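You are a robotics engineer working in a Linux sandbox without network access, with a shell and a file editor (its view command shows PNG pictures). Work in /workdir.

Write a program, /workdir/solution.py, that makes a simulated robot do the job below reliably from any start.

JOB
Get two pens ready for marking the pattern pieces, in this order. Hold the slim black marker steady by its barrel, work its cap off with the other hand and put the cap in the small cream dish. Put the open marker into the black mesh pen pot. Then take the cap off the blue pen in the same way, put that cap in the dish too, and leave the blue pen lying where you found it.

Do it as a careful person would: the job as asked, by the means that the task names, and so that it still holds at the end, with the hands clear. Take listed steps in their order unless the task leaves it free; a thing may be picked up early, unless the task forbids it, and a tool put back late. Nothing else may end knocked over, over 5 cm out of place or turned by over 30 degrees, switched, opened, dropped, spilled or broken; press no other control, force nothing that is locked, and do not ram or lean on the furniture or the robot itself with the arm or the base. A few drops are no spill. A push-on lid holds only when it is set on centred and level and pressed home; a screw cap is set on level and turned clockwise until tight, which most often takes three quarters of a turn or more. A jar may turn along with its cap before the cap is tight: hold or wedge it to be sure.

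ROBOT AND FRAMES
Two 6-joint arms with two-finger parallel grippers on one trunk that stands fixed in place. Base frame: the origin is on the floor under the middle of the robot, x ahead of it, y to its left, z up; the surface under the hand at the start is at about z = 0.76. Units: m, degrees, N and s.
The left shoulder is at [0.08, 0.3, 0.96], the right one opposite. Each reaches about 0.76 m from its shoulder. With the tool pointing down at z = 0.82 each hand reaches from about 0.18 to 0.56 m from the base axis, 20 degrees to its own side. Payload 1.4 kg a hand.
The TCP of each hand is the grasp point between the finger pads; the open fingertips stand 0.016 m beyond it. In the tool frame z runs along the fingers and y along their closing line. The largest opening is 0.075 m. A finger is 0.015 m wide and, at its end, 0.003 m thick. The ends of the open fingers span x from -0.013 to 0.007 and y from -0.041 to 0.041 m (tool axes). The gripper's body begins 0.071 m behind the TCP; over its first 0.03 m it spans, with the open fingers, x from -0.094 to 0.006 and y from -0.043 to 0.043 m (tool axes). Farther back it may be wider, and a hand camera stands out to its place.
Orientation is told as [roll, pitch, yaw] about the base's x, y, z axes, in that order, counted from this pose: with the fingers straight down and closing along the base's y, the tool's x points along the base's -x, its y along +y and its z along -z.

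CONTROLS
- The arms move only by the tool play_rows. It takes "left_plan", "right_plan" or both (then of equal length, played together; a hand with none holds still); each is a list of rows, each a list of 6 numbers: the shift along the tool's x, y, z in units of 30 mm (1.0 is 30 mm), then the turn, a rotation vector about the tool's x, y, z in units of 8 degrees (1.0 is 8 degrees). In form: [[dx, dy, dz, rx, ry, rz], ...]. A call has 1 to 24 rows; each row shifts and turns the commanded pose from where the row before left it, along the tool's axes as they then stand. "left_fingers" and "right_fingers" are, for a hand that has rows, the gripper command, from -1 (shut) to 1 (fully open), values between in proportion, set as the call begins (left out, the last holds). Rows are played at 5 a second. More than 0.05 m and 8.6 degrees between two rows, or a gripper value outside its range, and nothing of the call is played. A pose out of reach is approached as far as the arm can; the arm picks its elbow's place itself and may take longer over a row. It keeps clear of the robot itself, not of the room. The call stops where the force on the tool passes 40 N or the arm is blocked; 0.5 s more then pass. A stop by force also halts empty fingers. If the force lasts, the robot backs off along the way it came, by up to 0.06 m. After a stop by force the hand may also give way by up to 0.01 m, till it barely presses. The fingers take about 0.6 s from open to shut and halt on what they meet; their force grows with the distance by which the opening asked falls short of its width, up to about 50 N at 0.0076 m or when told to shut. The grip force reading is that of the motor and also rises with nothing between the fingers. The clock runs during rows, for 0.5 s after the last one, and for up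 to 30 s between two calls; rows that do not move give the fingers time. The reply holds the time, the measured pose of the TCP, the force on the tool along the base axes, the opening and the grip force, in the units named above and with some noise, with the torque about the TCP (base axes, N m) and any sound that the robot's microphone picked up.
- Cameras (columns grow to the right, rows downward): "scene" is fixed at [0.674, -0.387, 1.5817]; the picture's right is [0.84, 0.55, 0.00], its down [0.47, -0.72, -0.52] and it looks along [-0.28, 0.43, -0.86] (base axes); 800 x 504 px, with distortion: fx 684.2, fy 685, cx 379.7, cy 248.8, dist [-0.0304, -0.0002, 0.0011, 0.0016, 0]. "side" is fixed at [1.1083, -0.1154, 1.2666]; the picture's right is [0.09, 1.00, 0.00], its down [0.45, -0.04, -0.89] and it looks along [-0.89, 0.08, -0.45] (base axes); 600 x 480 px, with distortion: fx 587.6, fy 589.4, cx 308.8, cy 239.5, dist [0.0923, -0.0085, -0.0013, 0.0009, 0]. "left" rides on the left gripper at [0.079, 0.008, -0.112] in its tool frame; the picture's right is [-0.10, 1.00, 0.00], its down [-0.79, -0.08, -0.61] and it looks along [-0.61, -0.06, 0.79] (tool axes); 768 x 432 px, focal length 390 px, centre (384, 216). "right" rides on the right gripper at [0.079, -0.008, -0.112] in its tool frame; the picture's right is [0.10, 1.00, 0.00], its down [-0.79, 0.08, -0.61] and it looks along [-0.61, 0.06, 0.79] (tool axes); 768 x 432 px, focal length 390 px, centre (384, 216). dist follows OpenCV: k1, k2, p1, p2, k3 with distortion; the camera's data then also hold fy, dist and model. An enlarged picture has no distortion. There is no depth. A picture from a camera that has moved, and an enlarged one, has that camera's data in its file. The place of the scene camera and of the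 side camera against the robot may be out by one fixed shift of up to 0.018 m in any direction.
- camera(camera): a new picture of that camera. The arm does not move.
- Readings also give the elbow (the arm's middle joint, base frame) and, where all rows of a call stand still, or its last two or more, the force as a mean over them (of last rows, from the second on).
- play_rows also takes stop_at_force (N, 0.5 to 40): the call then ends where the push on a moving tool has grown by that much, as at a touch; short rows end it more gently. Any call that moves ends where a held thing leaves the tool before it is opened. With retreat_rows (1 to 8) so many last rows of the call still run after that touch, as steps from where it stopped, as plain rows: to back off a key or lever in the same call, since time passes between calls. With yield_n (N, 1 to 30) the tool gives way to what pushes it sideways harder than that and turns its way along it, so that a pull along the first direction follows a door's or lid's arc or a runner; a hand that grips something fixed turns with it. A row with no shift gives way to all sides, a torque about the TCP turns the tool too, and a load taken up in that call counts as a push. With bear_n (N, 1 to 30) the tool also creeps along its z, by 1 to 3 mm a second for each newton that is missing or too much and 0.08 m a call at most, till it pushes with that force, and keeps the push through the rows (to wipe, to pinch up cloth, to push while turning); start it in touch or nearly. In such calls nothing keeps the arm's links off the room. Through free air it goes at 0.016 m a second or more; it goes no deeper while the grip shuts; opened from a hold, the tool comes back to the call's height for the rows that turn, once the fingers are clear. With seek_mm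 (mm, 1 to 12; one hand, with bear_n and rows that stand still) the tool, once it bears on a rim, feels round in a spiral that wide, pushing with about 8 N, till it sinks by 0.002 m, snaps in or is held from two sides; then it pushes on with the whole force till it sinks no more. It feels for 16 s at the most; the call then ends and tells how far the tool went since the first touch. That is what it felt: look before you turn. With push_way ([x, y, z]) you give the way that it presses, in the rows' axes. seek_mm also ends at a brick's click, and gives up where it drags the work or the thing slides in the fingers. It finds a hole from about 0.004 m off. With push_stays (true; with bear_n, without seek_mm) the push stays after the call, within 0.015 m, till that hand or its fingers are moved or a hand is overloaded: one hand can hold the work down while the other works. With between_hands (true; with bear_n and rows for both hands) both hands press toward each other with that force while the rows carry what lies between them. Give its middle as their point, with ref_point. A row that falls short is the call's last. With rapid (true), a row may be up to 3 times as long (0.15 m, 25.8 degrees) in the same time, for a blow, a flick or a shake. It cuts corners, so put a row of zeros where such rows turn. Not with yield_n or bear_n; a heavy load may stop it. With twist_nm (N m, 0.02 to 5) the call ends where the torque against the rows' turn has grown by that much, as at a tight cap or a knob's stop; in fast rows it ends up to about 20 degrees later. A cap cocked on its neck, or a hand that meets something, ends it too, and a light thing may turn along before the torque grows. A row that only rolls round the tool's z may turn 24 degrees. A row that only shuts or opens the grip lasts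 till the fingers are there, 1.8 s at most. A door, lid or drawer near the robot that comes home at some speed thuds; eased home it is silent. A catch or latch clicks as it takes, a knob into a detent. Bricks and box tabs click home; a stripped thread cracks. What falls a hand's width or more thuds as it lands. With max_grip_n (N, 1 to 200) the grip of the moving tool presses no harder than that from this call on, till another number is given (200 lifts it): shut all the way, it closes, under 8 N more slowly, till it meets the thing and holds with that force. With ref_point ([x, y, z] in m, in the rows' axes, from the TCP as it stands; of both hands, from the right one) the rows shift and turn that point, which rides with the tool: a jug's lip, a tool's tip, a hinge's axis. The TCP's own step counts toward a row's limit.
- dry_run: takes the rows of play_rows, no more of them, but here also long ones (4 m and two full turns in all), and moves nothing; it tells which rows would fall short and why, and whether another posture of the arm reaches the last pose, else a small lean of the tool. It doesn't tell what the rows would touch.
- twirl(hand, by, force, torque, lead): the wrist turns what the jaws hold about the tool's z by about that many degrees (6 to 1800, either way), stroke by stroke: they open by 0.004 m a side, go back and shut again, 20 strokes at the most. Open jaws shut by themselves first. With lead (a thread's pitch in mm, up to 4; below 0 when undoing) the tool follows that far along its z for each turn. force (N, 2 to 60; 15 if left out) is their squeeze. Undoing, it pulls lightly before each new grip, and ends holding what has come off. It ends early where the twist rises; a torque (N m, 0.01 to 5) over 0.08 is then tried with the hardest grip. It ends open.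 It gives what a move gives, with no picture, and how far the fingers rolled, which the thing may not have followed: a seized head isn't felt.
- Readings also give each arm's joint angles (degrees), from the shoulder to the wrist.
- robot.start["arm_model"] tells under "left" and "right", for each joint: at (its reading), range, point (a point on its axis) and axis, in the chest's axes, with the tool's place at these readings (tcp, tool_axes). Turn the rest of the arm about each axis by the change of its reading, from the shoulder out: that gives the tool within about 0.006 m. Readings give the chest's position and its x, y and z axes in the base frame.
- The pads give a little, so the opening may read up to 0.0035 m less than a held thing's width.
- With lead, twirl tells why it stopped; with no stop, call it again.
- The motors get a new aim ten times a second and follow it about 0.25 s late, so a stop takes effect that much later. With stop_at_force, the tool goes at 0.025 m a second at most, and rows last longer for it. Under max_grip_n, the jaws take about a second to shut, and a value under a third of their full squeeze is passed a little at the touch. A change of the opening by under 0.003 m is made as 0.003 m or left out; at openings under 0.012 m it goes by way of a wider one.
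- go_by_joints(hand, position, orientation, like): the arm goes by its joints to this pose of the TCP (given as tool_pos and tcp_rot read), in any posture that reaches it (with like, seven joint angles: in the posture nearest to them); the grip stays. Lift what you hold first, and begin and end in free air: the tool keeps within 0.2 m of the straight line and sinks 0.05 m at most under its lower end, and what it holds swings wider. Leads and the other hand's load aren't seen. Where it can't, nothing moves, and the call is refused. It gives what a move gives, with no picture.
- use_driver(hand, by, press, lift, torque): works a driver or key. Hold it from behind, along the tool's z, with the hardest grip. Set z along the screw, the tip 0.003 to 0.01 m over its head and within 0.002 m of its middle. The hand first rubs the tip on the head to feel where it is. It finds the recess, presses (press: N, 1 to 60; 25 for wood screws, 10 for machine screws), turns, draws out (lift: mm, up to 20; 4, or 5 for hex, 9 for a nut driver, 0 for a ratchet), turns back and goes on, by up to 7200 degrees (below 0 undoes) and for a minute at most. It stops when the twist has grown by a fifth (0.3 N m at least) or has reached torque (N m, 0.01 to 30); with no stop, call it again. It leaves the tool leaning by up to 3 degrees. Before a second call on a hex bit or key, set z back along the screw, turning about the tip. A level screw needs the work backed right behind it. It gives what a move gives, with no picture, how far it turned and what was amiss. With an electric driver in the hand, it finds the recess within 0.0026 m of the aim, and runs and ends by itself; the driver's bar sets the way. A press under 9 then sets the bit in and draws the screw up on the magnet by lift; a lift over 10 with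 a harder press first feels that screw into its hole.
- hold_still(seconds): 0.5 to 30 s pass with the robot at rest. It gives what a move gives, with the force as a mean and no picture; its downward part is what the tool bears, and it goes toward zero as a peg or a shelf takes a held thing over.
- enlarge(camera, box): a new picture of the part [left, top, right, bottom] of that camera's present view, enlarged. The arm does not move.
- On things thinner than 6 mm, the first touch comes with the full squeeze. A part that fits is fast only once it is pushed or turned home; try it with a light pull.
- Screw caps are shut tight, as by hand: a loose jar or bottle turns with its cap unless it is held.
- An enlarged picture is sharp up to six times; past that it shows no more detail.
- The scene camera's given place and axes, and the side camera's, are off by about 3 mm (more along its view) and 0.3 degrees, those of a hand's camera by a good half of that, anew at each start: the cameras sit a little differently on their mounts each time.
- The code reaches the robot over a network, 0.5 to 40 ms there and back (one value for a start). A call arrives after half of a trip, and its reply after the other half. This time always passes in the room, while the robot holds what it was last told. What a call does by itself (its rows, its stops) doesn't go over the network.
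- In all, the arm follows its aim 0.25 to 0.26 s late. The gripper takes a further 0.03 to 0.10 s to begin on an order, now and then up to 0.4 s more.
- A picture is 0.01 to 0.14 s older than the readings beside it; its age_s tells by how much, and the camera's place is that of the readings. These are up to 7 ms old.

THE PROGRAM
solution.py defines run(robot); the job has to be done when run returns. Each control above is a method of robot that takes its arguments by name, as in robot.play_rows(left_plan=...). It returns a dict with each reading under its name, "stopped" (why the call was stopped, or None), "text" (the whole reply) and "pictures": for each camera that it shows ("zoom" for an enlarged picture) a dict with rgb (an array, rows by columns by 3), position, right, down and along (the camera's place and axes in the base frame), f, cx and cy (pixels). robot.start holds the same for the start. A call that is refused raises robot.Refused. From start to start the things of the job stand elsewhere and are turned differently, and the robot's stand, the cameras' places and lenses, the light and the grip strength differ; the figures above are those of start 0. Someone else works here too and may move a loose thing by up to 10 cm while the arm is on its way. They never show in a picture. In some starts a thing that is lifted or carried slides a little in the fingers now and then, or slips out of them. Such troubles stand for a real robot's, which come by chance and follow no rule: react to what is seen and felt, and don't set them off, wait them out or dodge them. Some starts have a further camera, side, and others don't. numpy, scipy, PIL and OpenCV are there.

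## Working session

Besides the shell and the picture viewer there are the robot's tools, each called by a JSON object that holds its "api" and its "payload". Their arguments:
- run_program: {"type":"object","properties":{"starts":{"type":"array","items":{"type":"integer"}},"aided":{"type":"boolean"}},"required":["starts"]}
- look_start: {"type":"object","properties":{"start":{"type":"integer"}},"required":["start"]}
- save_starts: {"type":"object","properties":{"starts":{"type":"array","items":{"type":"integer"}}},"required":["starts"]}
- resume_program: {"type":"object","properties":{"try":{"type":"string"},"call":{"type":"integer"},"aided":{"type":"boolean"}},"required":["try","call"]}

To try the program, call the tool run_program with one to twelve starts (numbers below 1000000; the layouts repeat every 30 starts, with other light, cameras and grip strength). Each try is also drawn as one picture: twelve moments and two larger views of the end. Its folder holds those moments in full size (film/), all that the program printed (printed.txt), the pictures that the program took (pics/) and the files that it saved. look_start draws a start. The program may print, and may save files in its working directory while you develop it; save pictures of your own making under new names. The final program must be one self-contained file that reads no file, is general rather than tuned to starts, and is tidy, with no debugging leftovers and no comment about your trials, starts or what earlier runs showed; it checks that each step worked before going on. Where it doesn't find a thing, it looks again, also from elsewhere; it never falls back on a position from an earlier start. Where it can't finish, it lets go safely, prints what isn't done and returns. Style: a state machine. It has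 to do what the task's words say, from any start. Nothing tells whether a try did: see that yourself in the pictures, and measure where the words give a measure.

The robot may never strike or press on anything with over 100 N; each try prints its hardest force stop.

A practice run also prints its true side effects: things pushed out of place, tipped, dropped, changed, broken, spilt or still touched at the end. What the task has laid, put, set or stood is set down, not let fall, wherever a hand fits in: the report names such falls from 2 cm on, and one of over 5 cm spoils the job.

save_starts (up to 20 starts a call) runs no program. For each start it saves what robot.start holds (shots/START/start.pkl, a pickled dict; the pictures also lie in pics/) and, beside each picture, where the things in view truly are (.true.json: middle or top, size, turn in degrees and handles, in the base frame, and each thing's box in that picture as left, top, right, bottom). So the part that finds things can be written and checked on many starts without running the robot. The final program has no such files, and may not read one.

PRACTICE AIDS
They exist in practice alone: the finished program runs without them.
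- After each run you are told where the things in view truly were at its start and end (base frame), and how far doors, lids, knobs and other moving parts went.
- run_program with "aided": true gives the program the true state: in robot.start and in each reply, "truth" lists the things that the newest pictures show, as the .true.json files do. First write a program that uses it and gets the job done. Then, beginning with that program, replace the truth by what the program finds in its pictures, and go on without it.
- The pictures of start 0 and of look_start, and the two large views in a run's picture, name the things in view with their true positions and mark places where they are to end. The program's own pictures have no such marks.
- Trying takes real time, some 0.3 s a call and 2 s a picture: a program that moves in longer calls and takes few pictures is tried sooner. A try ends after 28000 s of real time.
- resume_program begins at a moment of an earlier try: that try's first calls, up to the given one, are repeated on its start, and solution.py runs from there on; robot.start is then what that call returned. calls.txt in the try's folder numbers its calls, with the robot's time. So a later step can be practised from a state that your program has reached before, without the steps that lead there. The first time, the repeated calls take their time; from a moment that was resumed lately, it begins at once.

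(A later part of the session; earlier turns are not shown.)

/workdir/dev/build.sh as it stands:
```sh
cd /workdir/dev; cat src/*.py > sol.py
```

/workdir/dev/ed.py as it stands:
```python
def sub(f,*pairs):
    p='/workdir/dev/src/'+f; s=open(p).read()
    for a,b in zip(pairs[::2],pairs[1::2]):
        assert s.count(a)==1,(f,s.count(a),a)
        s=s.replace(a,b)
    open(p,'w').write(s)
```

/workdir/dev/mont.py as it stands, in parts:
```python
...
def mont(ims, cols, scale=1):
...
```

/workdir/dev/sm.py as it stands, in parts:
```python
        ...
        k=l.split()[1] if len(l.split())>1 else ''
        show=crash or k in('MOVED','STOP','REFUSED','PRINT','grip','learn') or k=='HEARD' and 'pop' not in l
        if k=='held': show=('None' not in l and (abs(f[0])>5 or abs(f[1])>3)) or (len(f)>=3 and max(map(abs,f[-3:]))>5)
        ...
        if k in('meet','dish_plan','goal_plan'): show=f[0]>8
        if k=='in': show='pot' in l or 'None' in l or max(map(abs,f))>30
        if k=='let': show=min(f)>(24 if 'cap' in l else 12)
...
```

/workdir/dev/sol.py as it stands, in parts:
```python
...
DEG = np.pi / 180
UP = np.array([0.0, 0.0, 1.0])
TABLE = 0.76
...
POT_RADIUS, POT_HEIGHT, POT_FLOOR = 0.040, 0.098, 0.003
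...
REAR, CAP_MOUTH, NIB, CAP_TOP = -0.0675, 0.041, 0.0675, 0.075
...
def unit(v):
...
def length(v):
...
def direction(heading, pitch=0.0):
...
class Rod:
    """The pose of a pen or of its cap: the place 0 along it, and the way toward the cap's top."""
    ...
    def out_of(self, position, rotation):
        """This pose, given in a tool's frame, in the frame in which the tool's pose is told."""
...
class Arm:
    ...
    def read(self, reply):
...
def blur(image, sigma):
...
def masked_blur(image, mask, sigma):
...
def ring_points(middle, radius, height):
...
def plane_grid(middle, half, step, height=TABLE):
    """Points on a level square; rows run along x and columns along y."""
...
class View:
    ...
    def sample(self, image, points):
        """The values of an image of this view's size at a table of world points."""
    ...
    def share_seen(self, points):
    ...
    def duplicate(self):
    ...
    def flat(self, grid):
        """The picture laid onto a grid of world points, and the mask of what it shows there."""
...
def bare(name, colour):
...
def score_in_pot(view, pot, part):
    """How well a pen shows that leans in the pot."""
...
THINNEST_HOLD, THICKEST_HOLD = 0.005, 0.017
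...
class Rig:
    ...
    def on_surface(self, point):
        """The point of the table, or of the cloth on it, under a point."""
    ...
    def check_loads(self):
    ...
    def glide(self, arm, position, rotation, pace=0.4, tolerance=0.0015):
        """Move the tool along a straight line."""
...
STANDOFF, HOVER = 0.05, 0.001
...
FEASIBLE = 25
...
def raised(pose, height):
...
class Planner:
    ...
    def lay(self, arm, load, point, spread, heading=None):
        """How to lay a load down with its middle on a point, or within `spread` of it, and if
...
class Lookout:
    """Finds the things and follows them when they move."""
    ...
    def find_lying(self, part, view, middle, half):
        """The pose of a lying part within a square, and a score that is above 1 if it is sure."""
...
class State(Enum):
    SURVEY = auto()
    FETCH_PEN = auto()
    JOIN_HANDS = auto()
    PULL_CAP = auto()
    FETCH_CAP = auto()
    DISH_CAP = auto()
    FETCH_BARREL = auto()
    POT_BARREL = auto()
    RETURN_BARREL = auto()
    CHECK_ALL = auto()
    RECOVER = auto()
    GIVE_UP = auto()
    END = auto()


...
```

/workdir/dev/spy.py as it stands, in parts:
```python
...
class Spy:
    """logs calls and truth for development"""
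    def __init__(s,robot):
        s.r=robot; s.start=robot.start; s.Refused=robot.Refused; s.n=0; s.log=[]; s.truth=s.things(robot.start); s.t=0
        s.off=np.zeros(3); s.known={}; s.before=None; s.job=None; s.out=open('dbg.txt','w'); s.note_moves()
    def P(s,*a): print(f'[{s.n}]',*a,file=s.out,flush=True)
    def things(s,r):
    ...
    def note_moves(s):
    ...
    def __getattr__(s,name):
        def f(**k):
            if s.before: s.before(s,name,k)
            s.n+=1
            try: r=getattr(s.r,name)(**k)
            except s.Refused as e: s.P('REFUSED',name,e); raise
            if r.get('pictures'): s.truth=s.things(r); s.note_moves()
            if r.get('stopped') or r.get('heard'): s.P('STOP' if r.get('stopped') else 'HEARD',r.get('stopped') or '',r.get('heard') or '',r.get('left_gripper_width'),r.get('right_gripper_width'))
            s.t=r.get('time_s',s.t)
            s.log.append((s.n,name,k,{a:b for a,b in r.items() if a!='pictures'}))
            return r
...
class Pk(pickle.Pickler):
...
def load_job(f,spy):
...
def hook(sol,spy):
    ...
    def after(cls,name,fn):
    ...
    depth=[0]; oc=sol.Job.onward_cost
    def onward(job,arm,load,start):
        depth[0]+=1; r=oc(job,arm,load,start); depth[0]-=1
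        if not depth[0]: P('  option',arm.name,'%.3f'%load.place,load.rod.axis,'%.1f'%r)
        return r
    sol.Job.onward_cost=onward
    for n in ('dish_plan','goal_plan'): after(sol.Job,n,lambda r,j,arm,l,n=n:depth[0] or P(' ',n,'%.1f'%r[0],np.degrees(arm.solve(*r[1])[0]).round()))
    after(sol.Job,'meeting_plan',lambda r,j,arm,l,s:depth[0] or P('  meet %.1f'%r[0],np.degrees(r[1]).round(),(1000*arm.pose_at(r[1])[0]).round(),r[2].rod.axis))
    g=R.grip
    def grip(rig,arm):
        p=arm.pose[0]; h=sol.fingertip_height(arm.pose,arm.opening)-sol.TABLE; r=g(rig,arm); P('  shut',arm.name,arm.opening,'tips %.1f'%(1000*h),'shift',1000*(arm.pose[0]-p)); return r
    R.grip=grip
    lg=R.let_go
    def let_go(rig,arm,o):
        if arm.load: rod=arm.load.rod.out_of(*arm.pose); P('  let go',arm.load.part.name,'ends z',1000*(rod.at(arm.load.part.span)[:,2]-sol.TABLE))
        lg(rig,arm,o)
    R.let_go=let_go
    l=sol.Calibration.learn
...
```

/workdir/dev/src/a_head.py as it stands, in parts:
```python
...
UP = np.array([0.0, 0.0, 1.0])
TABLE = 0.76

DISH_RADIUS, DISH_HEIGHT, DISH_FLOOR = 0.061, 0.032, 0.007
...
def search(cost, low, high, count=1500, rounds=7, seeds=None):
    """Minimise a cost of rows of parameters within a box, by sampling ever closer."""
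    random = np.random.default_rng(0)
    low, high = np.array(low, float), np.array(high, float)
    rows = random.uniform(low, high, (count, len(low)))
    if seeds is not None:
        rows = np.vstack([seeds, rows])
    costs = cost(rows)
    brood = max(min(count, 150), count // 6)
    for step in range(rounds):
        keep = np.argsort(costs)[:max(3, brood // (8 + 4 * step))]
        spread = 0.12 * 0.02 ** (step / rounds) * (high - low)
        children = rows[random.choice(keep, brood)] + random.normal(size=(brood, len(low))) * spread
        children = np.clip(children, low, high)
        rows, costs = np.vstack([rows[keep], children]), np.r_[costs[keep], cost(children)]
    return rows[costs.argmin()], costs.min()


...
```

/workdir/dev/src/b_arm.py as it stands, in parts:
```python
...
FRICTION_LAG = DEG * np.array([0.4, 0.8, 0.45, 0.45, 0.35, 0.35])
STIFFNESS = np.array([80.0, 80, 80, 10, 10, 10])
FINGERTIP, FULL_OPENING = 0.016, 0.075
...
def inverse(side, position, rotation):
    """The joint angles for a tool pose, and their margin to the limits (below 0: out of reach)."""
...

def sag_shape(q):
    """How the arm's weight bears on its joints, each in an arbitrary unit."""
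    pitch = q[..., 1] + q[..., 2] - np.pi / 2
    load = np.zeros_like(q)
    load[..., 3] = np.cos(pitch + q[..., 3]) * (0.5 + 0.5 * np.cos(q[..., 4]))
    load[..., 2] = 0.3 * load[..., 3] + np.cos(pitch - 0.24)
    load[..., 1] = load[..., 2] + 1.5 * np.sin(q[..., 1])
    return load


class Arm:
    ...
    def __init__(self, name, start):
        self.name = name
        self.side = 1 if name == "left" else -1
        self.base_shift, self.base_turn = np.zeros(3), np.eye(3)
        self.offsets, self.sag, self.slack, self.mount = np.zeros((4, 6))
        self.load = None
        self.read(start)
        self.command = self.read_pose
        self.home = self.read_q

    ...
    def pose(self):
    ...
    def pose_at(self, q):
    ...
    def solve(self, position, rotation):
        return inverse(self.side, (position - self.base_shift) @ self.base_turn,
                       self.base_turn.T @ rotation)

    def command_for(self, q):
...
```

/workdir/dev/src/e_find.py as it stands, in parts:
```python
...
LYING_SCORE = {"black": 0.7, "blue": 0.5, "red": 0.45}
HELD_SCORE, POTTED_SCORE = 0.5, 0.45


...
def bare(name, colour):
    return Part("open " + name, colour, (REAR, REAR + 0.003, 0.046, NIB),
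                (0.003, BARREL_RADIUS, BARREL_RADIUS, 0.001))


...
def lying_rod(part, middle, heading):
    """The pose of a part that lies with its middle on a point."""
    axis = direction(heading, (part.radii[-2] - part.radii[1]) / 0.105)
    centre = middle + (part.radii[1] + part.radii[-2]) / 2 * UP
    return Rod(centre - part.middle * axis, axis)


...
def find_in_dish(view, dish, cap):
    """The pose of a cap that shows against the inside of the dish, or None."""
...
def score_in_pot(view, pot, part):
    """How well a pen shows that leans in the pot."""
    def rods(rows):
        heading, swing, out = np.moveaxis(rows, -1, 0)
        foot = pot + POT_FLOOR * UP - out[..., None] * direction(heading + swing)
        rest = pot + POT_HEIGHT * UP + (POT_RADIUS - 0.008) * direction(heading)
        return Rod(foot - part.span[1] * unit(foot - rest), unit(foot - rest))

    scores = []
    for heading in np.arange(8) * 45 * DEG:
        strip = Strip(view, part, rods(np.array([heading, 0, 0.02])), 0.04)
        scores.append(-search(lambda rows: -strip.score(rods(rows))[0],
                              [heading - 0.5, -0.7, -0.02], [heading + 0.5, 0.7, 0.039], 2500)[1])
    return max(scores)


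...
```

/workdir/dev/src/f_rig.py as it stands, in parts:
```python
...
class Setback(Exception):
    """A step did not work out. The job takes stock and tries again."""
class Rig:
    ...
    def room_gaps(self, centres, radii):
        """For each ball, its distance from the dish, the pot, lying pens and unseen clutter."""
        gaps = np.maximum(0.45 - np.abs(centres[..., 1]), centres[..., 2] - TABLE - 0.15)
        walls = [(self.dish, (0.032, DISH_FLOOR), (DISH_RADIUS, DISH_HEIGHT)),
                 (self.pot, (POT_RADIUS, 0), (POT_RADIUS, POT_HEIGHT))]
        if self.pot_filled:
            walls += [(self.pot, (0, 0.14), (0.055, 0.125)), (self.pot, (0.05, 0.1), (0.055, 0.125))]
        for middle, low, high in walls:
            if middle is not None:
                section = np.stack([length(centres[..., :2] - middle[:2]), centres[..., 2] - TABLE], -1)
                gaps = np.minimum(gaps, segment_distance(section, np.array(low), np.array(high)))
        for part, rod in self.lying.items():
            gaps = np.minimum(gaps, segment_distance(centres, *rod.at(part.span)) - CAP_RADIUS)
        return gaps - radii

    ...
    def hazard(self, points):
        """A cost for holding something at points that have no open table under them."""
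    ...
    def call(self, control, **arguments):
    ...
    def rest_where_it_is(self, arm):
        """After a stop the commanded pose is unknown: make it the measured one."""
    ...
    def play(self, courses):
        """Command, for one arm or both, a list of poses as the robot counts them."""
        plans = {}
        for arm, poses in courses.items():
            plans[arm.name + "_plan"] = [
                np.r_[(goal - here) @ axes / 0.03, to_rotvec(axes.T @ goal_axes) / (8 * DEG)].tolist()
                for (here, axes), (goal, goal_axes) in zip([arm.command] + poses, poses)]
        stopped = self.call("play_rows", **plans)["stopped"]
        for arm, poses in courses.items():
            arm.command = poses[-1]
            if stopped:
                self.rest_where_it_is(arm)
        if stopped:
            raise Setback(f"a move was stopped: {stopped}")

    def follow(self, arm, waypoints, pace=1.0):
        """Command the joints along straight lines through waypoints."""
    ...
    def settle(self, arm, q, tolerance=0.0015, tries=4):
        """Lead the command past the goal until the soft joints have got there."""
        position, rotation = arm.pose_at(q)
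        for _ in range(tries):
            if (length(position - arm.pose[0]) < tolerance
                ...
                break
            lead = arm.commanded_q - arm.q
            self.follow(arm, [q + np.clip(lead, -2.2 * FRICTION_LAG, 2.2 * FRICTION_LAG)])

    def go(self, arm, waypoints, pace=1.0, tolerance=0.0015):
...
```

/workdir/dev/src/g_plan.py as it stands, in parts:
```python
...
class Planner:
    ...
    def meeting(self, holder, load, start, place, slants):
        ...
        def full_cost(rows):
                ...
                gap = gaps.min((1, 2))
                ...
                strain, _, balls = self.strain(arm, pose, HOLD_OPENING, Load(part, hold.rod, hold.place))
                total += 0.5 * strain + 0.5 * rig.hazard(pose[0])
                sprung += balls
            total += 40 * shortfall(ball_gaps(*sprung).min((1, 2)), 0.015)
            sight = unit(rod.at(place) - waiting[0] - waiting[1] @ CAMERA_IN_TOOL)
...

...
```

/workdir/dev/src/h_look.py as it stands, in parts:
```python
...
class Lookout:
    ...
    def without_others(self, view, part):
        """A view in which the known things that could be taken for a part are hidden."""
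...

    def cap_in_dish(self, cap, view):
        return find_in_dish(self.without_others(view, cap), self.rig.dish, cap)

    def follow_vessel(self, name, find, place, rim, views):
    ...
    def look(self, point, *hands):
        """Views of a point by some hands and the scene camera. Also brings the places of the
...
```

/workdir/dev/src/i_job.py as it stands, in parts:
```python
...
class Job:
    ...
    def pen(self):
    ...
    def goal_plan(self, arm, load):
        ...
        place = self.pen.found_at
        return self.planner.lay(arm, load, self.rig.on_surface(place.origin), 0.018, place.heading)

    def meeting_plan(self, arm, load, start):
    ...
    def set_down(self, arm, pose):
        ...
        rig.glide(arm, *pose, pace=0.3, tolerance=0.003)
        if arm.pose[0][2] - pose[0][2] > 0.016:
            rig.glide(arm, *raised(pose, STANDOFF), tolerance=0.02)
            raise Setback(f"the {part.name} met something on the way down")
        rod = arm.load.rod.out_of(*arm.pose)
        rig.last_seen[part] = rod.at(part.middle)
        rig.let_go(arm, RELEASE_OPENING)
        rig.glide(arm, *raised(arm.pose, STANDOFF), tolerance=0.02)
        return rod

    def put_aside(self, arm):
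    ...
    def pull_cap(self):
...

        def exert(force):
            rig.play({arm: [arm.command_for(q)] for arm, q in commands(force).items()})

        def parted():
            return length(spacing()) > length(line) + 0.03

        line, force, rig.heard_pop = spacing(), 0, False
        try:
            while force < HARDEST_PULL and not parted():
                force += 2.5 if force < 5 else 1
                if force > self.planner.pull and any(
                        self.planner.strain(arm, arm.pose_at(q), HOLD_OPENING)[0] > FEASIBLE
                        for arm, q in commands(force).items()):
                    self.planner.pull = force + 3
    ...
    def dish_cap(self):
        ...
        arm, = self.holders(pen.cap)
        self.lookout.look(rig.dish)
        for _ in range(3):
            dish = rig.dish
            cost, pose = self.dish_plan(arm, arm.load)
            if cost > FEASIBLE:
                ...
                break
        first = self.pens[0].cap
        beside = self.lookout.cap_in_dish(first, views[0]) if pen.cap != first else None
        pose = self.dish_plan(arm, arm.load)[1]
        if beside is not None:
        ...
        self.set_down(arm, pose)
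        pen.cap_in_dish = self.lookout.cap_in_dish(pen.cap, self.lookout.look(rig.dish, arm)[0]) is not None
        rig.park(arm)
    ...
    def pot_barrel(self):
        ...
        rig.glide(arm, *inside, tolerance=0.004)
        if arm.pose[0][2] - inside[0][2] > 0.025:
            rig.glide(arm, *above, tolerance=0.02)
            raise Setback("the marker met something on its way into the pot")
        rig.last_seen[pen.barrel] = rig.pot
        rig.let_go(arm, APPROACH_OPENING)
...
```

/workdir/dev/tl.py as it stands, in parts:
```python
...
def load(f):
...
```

```bash
cd /workdir/dev; cat > e1.py <<'E'
from ed import sub
sub('b_arm.py',
'STIFFNESS = np','MOST_LEAD = DEG * np.array([1, 2.5, 2.5, 2.2, 1.2, 1.2])\nSTIFFNESS = np',
'''def sag_shape(q):''','''def trunk_distance(points):
    """The distance of points from the robot's shelf, its mast and the feet of its arms."""
    distance = length(points - np.clip(points, [-0.1, -0.43, 0], [0.165, 0.43, 0.864]))
    for x, y, top, radius in ((-0.02, 0, 2, 0.03), (0.06, 0.3, 0.94, 0.05), (0.06, -0.3, 0.94, 0.05)):
        distance = np.minimum(distance, length(points - np.clip(points, [x, y, 0], [x, y, top])) - radius)
    return distance


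def sag_shape(q):''')
sub('f_rig.py',
'''        """For each ball, its distance from the dish, the pot, lying pens and unseen clutter."""
        gaps = np.maximum(0.45 - np.abs(centres[..., 1]), centres[..., 2] - TABLE - 0.15)
''','''        """For each ball, its distance from the trunk, the dish, the pot, lying pens and the
        clutter at the sides."""
        gaps = np.maximum(0.45 - np.abs(centres[..., 1]), centres[..., 2] - TABLE - 0.15)
        gaps = np.minimum(gaps, trunk_distance(centres - np.mean([arm.base_shift for arm in self.arms], 0)))
''')
E
python - <<'E'
import sys; sys.path.insert(0,'/workdir/dev')
from tl import *
import spy as S
class D: pass
job=S.load_job('/workdir/runs/010_start4/job161.pkl',S.Spy.__new__(S.Spy)) if 0 else None
E
cat > t13.py <<'E'
from tl import *
ims=[]
for run in ('010_start1','010_start5','010_start10','010_start6'):
  for f in sorted(glob.glob(f'/workdir/runs/{run}/v*_[lr]*.pkl')):
    d=load(f); v=d['v']
    if d['state'] not in('POT_BARREL','RETURN_BARREL'): continue
    for n,a in d['arms'].items():
        if a['load'] and a['load'][0].startswith('open') and n not in f.split('/')[-1]:
            rod=Rod(*a['load'][2:4]).out_of(*a['pose'])
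            across=unit(np.cross(rod.origin-v.position,rod.axis))
            s,t=np.meshgrid(np.arange(-.075,.085,.0002),np.arange(-.012,.012,.0002))
            im=v.sample(v.rgb,rod.origin+s[...,None]*rod.axis+t[...,None]*across)
            im=np.ascontiguousarray((255*(im[:,:,::-1]/255)**.55).astype(np.uint8))
            for k in range(-70,85,10): x=int((k/1000+.075)/.0002); cv2.line(im,(x,0),(x,10),(0,255,255)); cv2.putText(im,str(k),(x-10,22),0,.35,(0,255,255))
            cv2.putText(im,run[4:]+f[-14:],(5,112),0,.4,(0,255,0)); ims.append(im)
print(len(ims)); cv2.imwrite('v.png',mont(ims[:16],2,1))
E
python t13.py
```

```text
16
```

View /workdir/dev/v.png

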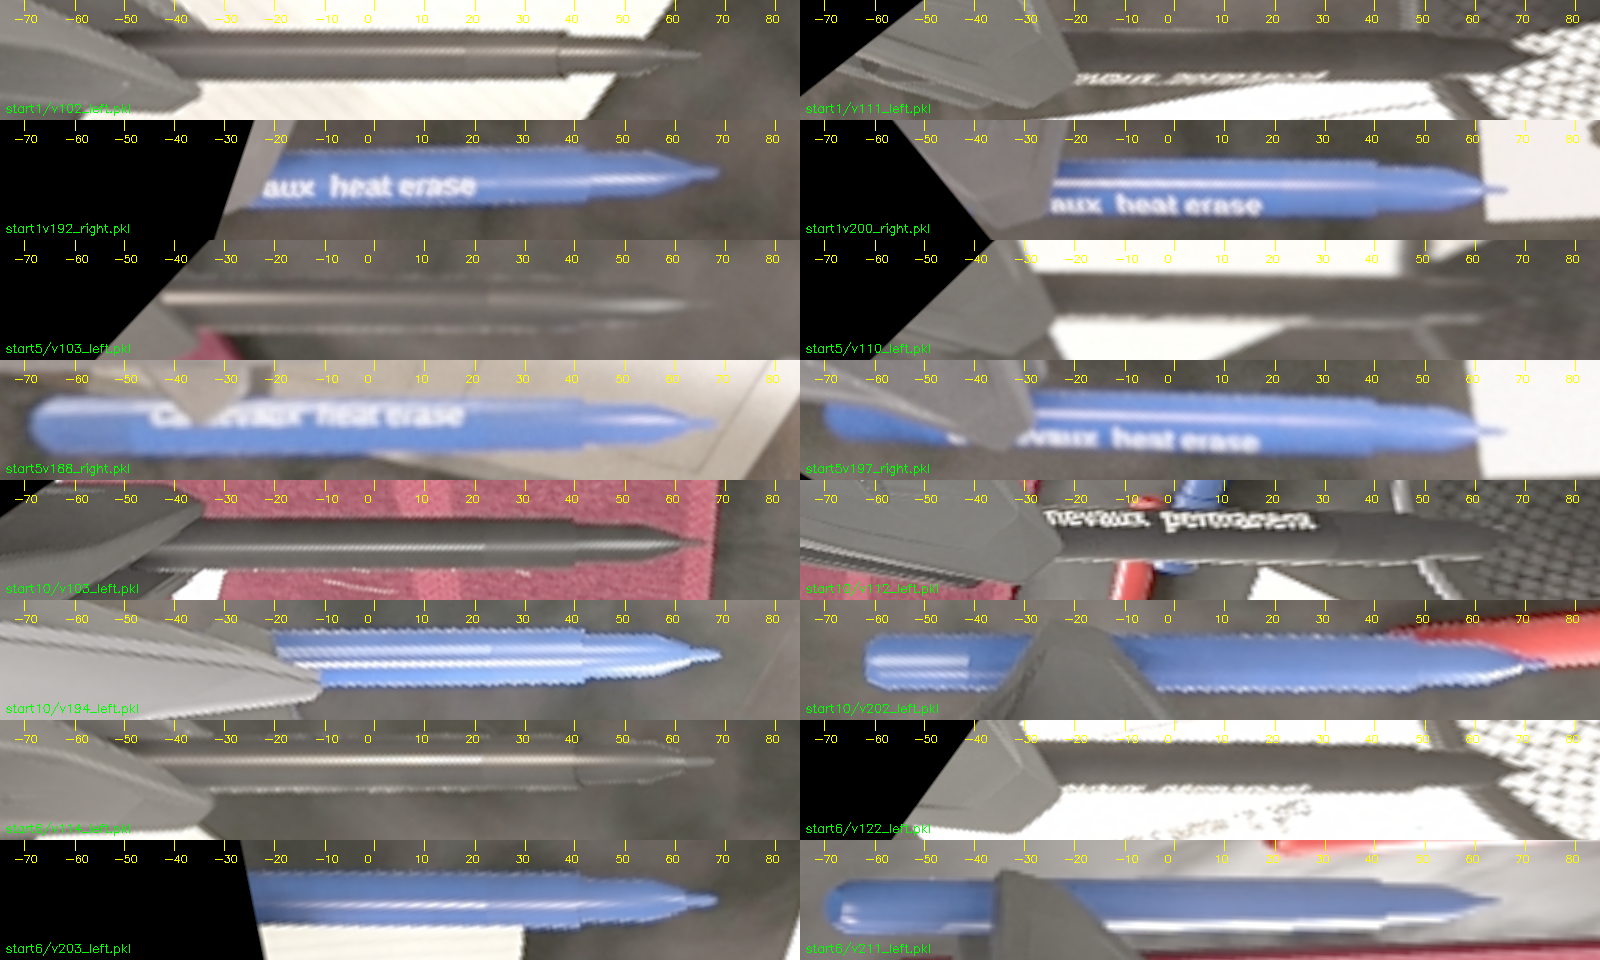

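```bash
cd /workdir/dev; cat > e1.py <<'E'
from ed import sub
sub('e_find.py',
'''(REAR, REAR + 0.003, 0.046, NIB),
                (0.003, BARREL_RADIUS, BARREL_RADIUS, 0.001))''',
'''(REAR, REAR + 0.003, CAP_MOUTH - 1e-4, CAP_MOUTH, 0.053, 0.063, NIB),
                (0.003, BARREL_RADIUS, BARREL_RADIUS, 0.0046, 0.0046, 0.0015, 0.001))''',
'''    axis = direction(heading, (part.radii[-2] - part.radii[1]) / 0.105)
    centre = middle + (part.radii[1] + part.radii[-2]) / 2 * UP
''','''    thin, thick = part.radius(part.middle), max(part.radii)
    axis = direction(heading, (thick - thin) / 0.105)
    centre = middle + (thin + thick) / 2 * UP
''')
sub('b_arm.py',
'''        self.load = None
''','''        self.load = None
        self.shunned = []
''',
'''        return inverse(self.side, (position - self.base_shift) @ self.base_turn,
                       self.base_turn.T @ rotation)
''','''        """Like `inverse`; the margin also shrinks near joint angles that were not reached before."""
        q, margin = inverse(self.side, (position - self.base_shift) @ self.base_turn,
                            self.base_turn.T @ rotation)
        for shunned in self.shunned:
            margin = np.minimum(margin, 0.3 * length(q - shunned))
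        return q, margin
''')
sub('f_rig.py',
'''        stopped = self.call("play_rows", **plans)["stopped"]
        for arm, poses in courses.items():
            arm.command = poses[-1]
            if stopped:
                self.rest_where_it_is(arm)
        if stopped:
            raise Setback(f"a move was stopped: {stopped}")
''','''        reply = self.call("play_rows", **plans)
        trouble = "a pose is out of reach" if "out of reach" in reply["text"] else reply["stopped"]
        for arm, poses in courses.items():
            arm.command = poses[-1]
            if trouble:
                arm.shunned = arm.shunned[-2:] + [arm.commanded_q]
                self.rest_where_it_is(arm)
        if trouble:
            raise Setback(f"a move fell short: {trouble}")
''',
'''            self.follow(arm, [q + np.clip(lead, -2.2 * FRICTION_LAG, 2.2 * FRICTION_LAG)])
''','''            self.follow(arm, [q + np.clip(lead, -MOST_LEAD, MOST_LEAD)])
        if (np.abs(arm.commanded_q - arm.q) > 1.5 * MOST_LEAD).any():
            self.rest_where_it_is(arm)
''')
sub('g_plan.py',
'''                total += 0.5 * strain + 0.5 * rig.hazard(pose[0])
''','''                total += 0.5 * strain + 0.5 * rig.hazard(pose[0])
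                total += np.square(length(pose[0] - arm.pose_at(joints)[0]) / (0.005 * self.pull))
''')
E
python e1.py; grep -n "lead" src/f_rig.py
```

```text
160:            lead = arm.commanded_q - arm.q
161:            self.follow(arm, [q + np.clip(lead, -MOST_LEAD, MOST_LEAD)])
168:        lead = 0.8 * FRICTION_LAG * np.tanh(last_leg / (0.15 * DEG))
169:        self.follow(arm, list(waypoints[:-1]) + [goal + lead], pace)
```

```bash
cd /workdir/dev; cat > e1.py <<'E'
from ed import sub
sub('f_rig.py',
'''        if (np.abs(arm.commanded_q - arm.q) > 1.5 * MOST_LEAD).any():
            self.rest_where_it_is(arm)
''','''        if length(position - arm.pose[0]) > tolerance + 0.025:
            self.rest_where_it_is(arm)
            raise Setback(f"the {arm.name} hand is held back")
''')
sub('a_head.py',
'''    random = np.random.default_rng(0)
''','',
'rows = random.uniform','rows = RANDOM.uniform','rows[random.choice(keep, brood)] + random.normal','rows[RANDOM.choice(keep, brood)] + RANDOM.normal',
'TABLE = 0.76\n','RANDOM = np.random.default_rng(0)\n\nTABLE = 0.76',)
E
python e1.py; sh build.sh; cat > t14.py <<'E'
from tl import *
B=bare('m','black')
class R: pass
for run in sys.argv[1:]:
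  out={}
  for f in sorted(glob.glob(f'/workdir/runs/{run}/v*.pkl')):
    d=load(f); v=d['v']
    if d['pot'] is None or d['state']=='SURVEY' or 'over' in f: continue
    if v.share_seen(np.vstack([ring_points(d['pot'],.045,h) for h in(0,.05,.12)]))<.9: continue
    if 'zoom' in f and v.focal<1100: continue
    m=[t for t in d['truth'] if t['name']=='pattern marker']
    if any(a['load'] and 'marker' in a['load'][0] for a in d['arms'].values()): inp=False
    else: inp=bool(m) and m[0]['centre'][2]>.8
    k=(inp,'zoom' in f)
    if len(out.get(k,[]))>=4: continue
    rig=R(); rig.arms=[]; rig.lying={}; rig.pot=d['pot']; rig.pot_filled=True; rig.on_surface=lambda p:np.r_[p[:2],TABLE]
    out.setdefault(k,[]).append('%s:%.2f'%(f.split('/')[-1][1:4],score_in_pot(v,d['pot'],B))+('/%.2f'%Lookout(rig).find_lying(B,v,d['pot'],.15)[1] if inp else ''))
  for k in sorted(out): print(run,'in' if k[0] else 'empty','scene' if k[1] else 'hand',*out[k])
E
(python t14.py 010_start1 010_start2 010_start4 > a.txt &  python t14.py 010_start5 010_start6 010_start10 > b.txt; wait); cat a.txt b.txt | sort -k2,3
```

```text
010_start1 empty hand 068:0.46
010_start10 empty hand 112:0.51
010_start2 empty hand 075:0.44 120:0.44
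010_start4 empty hand 110:0.46
010_start1 empty scene 041:0.47 046:0.48 051:0.47 064:0.48
010_start10 empty scene 036:0.47 041:0.46 046:0.47 051:0.49
010_start2 empty scene 036:0.52 041:0.50 050:0.52 059:0.52
010_start4 empty scene 036:0.48 041:0.47 046:0.48 051:0.50
010_start5 empty scene 041:0.58 046:0.55 051:0.59 062:0.58
010_start6 empty scene 036:0.53 049:0.53 055:0.53 062:0.52
010_start2 in hand 142:0.45/0.63
010_start5 in hand 188:0.53/0.66
010_start1 in scene 120:0.67/0.86 215:0.71/0.81
010_start10 in scene 121:0.69/0.81 123:0.66/0.70 128:0.76/0.82 133:0.82/0.82
010_start2 in scene 136:0.79/0.73 138:0.80/0.87 143:0.73/0.80 148:0.70/0.82
010_start4 in scene 119:0.68/0.77 121:0.69/0.74 126:0.76/0.46 131:0.62/0.81
010_start5 in scene 121:0.77/0.77 126:0.77/0.85 131:0.81/0.80 140:0.70/0.68
010_start6 in scene 131:0.52/1.03 133:0.53/0.96 138:0.54/1.02 144:0.53/0.96
```

```bash
cd /workdir/dev; cat > t13.py <<'E'
from tl import *
ims=[]
for run,ns in (('010_start1',(51,120,68)),('010_start10',(51,121,112)),('010_start2',(59,136,142)),('010_start4',(51,119,110)),('010_start5',(62,121,188)),('010_start6',(62,131,133))):
  for n in ns:
    f=glob.glob(f'/workdir/runs/{run}/v{n:03d}*.pkl')[0]; d=load(f); v=d['v']
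    c=d['pot']+.06*UP; ray=unit(c-v.position); a=unit(np.cross(ray,UP)); b=np.cross(ray,a)
    s,t=np.meshgrid(np.linspace(-.07,.07,260),np.linspace(-.08,.08,297))
    im=v.sample(v.rgb,c+s[...,None]*a+t[...,None]*b)
    im=np.ascontiguousarray((255*(im[:,:,::-1]/255)**.55).astype(np.uint8))
    cv2.putText(im,run[4:]+f[-14:-4],(5,12),0,.4,(0,255,0)); ims.append(im)
cv2.imwrite('v.png',mont(ims,6,1))
E
python t13.py
```

```text
(no output)
```

View /workdir/dev/v.png

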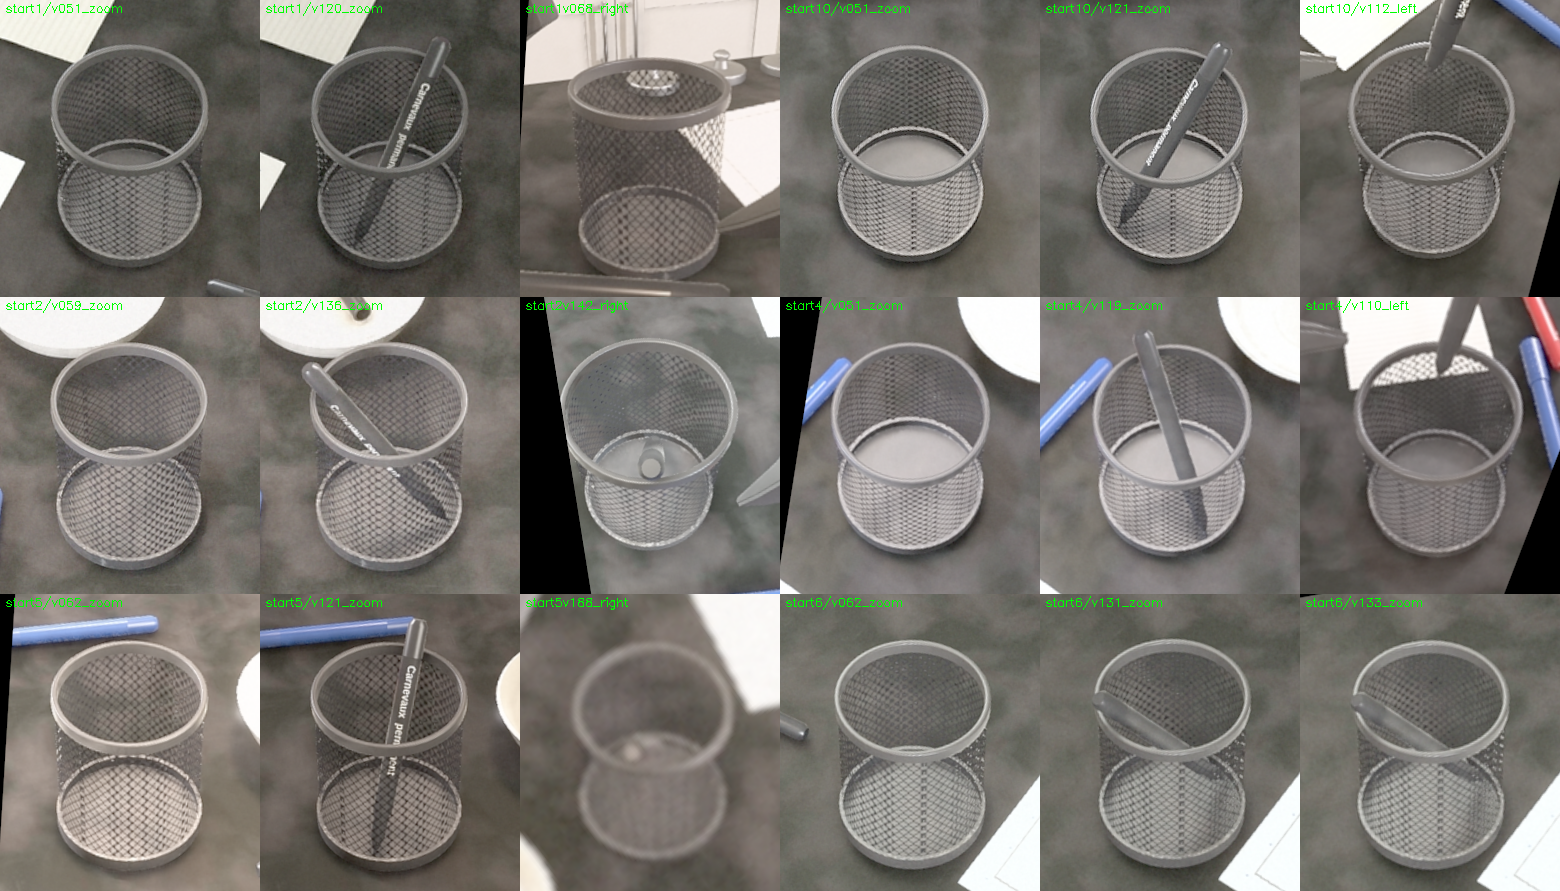

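```bash
cd /workdir/dev; cat > t14.py <<'E'
from tl import *
B=bare('m','black')
def portrait(view,pot):
    c=pot+.06*UP; ray=unit(c-view.position); a=unit(np.cross(ray,UP)); b=np.cross(ray,a)
    g=plane_grid((0,0),.09,.0005)
    return c,a,b,ray,c+g[...,1:2]*a+g[...,:1]*b
def rods(rows,pot):
    heading, swing, out = np.moveaxis(rows, -1, 0)
    foot = pot + POT_FLOOR * UP - out[..., None] * direction(heading + swing)
    rest = pot + POT_HEIGHT * UP + (POT_RADIUS - 0.008) * direction(heading)
    return Rod(foot - NIB * unit(foot - rest), unit(foot - rest))
def sc(view,pot):
    c,a,b,ray,g=portrait(view,pot)
    rgb,mask=view.flat(g); L=np.log(rgb.mean(-1)+12)
    det=masked_blur(L,mask,2.5)-masked_blur(L,mask,16)
    best=None
    for sh in range(-4,5):
        m=np.roll(det[:,::-1],sh,1); e=np.abs(det-m)[100:260,100:260].mean()
        if best is None or e<best[0]: best=e,m
    diff=det-best[1]
    return diff
ims=[]
for run,ns in (('010_start1',(51,120,68)),('010_start10',(51,121,112)),('010_start2',(59,136,142)),('010_start4',(51,119,110)),('010_start5',(62,121,188)),('010_start6',(62,131,133))):
  o=[]
  for n in ns:
    f=glob.glob(f'/workdir/runs/{run}/v{n:03d}*.pkl')[0]; d=load(f); v=d['v']
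    px=v.focal/length(d['pot']-v.position)/1000
    r=[]
    for mm in (.7,1.2):
        w=copy.copy(v); w.rgb=blur(v.rgb,mm*px); r.append('%.2f'%score_in_pot(w,d['pot'],B))
    w=copy.copy(v); k=int(2*px)*2+1; w.rgb=cv2.medianBlur(np.clip(2*v.rgb,0,255).astype(np.uint8),k).astype(np.float32)/2; r.append('%.2f'%score_in_pot(w,d['pot'],B))
    o.append('/'.join(r))
    ims.append(np.dstack([np.clip(128+300*sc(v,d['pot']),0,255).astype(np.uint8)]*3)[30:-30,50:-50])
  print(run,o)
cv2.imwrite('v.png',mont(ims,6,1))
E
python t14.py
```

```text
010_start1 ['0.46/0.44/0.54', '0.65/0.58/0.68', '0.47/0.46/0.48']
010_start10 ['0.50/0.43/0.47', '0.77/0.88/0.76', '0.47/0.43/0.51']
010_start2 ['0.51/0.43/0.50', '0.76/0.75/0.79', '0.43/0.43/0.48']
010_start4 ['0.48/0.41/0.41', '0.68/0.68/0.67', '0.45/0.44/0.49']
010_start5 ['0.56/0.49/0.50', '0.70/0.60/0.63', '0.53/0.46/0.53']
010_start6 ['0.51/0.43/0.42', '0.50/0.45/0.48', '0.50/0.44/0.48']
```

View /workdir/dev/v.png

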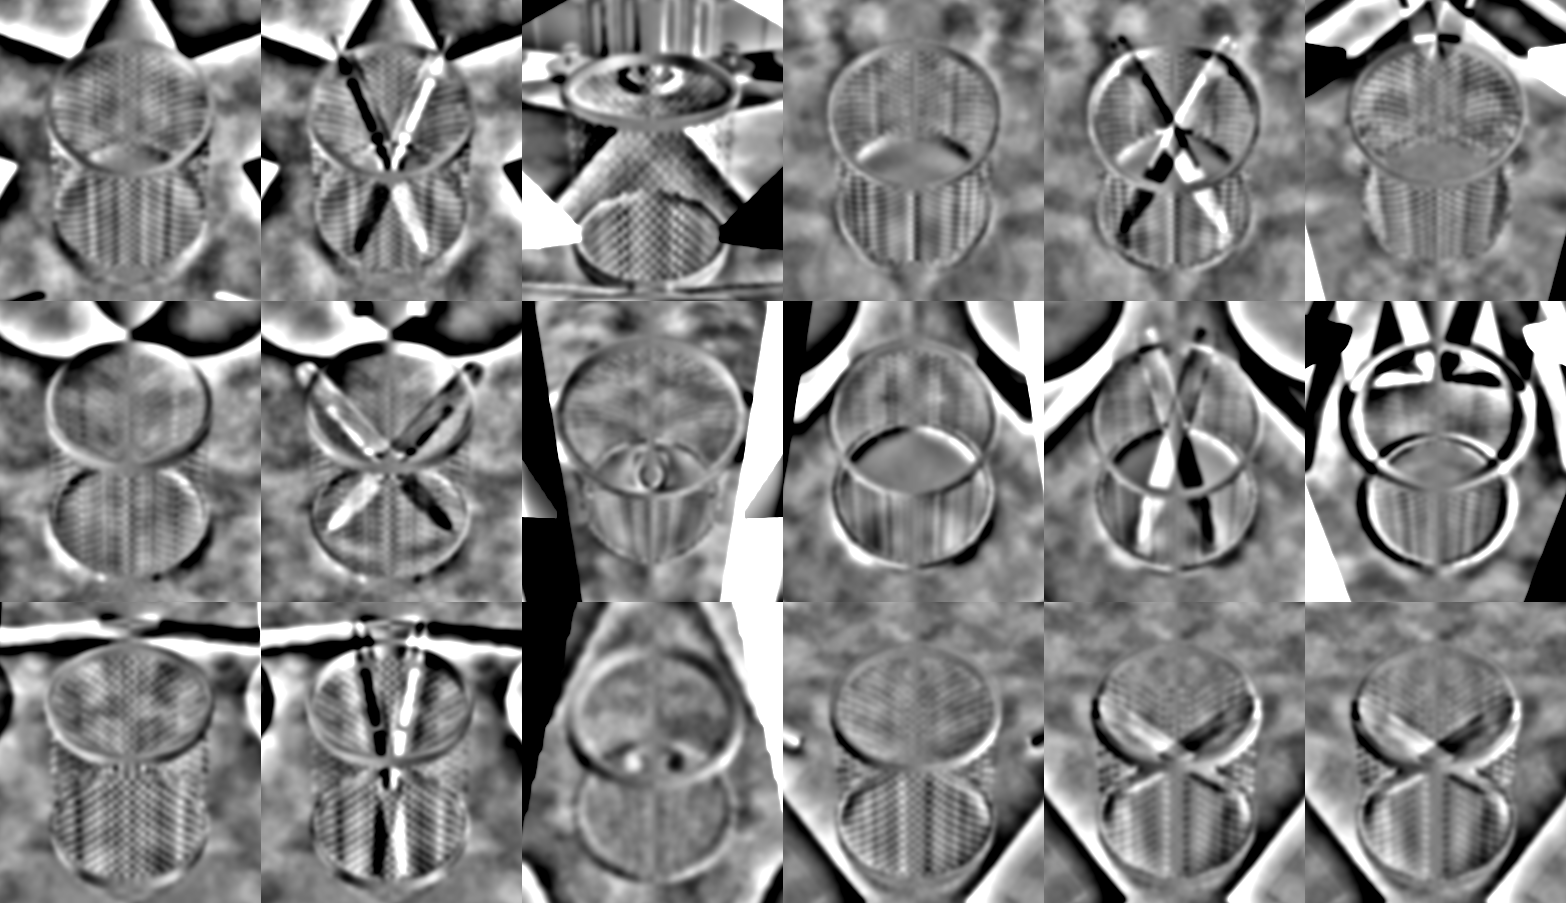

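```bash
cd /workdir/dev; cat > e1.py <<'E'
from ed import sub
sub('e_find.py',
'0.5, 0.45\n','0.5, 0.55\n',
'''    """How well a pen shows that leans in the pot."""
''','''    """How well a pen shows that leans in the pot, once the mesh is blurred away."""
''',
'''    scores = []
    for heading in np.arange(8)''','''    view, scores = view.duplicate(), []
    view.rgb = blur(view.rgb, 0.0012 * view.focal / length(pot - view.position))
    for heading in np.arange(8)''')
sub('i_job.py',
'''        return self.planner.lay(arm, load, self.rig.on_surface(place.origin), 0.018, place.heading)
''','''        for spread in (0.018, 0.03):
            plan = self.planner.lay(arm, load, self.rig.on_surface(place.origin), spread, place.heading)
            if plan[0] < FEASIBLE:
                break
        return plan
''',
'''        if arm.pose[0][2] - pose[0][2] > 0.016:
''','''        if length(arm.pose[0] - pose[0]) > 0.016:
''',
'''        rig.glide(arm, *raised(arm.pose, STANDOFF), tolerance=0.02)
        return rod
''','''        rig.glide(arm, *raised(pose, STANDOFF), tolerance=0.02)
        return rod
''',
'''                exert(force)
                if min(holder.opening, capper.opening) < THINNEST_HOLD:
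                    break
        finally:
            pen.open = rig.heard_pop or parted() and min(holder.opening, capper.opening) > THINNEST_HOLD
            if pen.open:
                holder.load.part, capper.load.part = pen.barrel, pen.cap
        rig.check_loads()
        if not pen.open:
            for rest in np.linspace(force - 1, 0, 9):
                exert(rest)
''','''                exert(force)
                if min(holder.opening, capper.opening) < THINNEST_HOLD:
                    break
        except Setback:
            force = 0
        pen.open = rig.heard_pop or parted() and min(holder.opening, capper.opening) > THINNEST_HOLD
        if pen.open:
            holder.load.part, capper.load.part = pen.barrel, pen.cap
        rig.check_loads()
        if not pen.open:
            for rest in np.arange(0, force - 1, 2)[::-1]:
                exert(rest)
''',
'''        self.lookout.look(rig.dish)
        for _ in range(3):
            dish = rig.dish
''','''        views = self.lookout.look(rig.dish)
        for _ in range(3):
            dish, earlier_views = rig.dish, views
''',
'''        first = self.pens[0].cap
        beside = self.lookout.cap_in_dish(first, views[0]) if pen.cap != first else None
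''','''        else:
            raise Setback("the dish does not stay in its place")
        first = self.pens[0].cap
        beside = self.lookout.cap_in_dish(first, *earlier_views, *views) if pen.cap != first else None
''',
'''self.lookout.cap_in_dish(pen.cap, self.lookout.look(rig.dish, arm)[0]) is not None''',
'''self.lookout.cap_in_dish(pen.cap, *self.lookout.look(rig.dish, arm)) is not None''',
'''        if arm.pose[0][2] - inside[0][2] > 0.025:
            rig.glide(arm, *above, tolerance=0.02)
            raise Setback("the marker met something on its way into the pot")
''','')
sub('h_look.py',
'''    def cap_in_dish(self, cap, view):
        return find_in_dish(self.without_others(view, cap), self.rig.dish, cap)
''','''    def cap_in_dish(self, cap, *views):
        """A cap's pose in the dish, by the first view that shows it there; or None."""
        found = (find_in_dish(self.without_others(view, cap), self.rig.dish, cap) for view in views)
        return next(filter(None, found), None)
''')
E
python e1.py; sh build.sh; python - <<'E'
s=open('/workdir/dev/spy.py').read()
s=s.replace("    g=R.grip\n","""    def settled(r,rig,arm,q,tolerance=.0015,tries=4):
        e=arm.pose_at(q)[0]-arm.pose[0]
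        if L(e)>1.5*tolerance+.001: P('  unsettled',arm.name,1000*e,'tol',1000*tolerance)
    after(R,'settle',settled)
    g=R.grip
""")
s=s.replace("            s.t=r.get","            if 'out of reach' in r.get('text',''): s.P('STOP',[l for l in r['text'].split('\\n') if 'out of reach' in l])\n            s.t=r.get")
s=s.replace("s.note_moves()\n    def P","s.note_moves(); s.P('cwd',os.getcwd())\n    def P")
open('/workdir/dev/spy.py','w').write(s)
s=open('/workdir/dev/sm.py').read()
s=s.replace("'grip','learn')","'grip','learn','unsettled')").replace("show='pot' in l or 'None' in l or max","show=f[0]<.6 if 'pot' in l else 'None' in l or max")
open('/workdir/dev/sm.py','w').write(s)
E
python -c "import sol"
```

```text
(no output)
```

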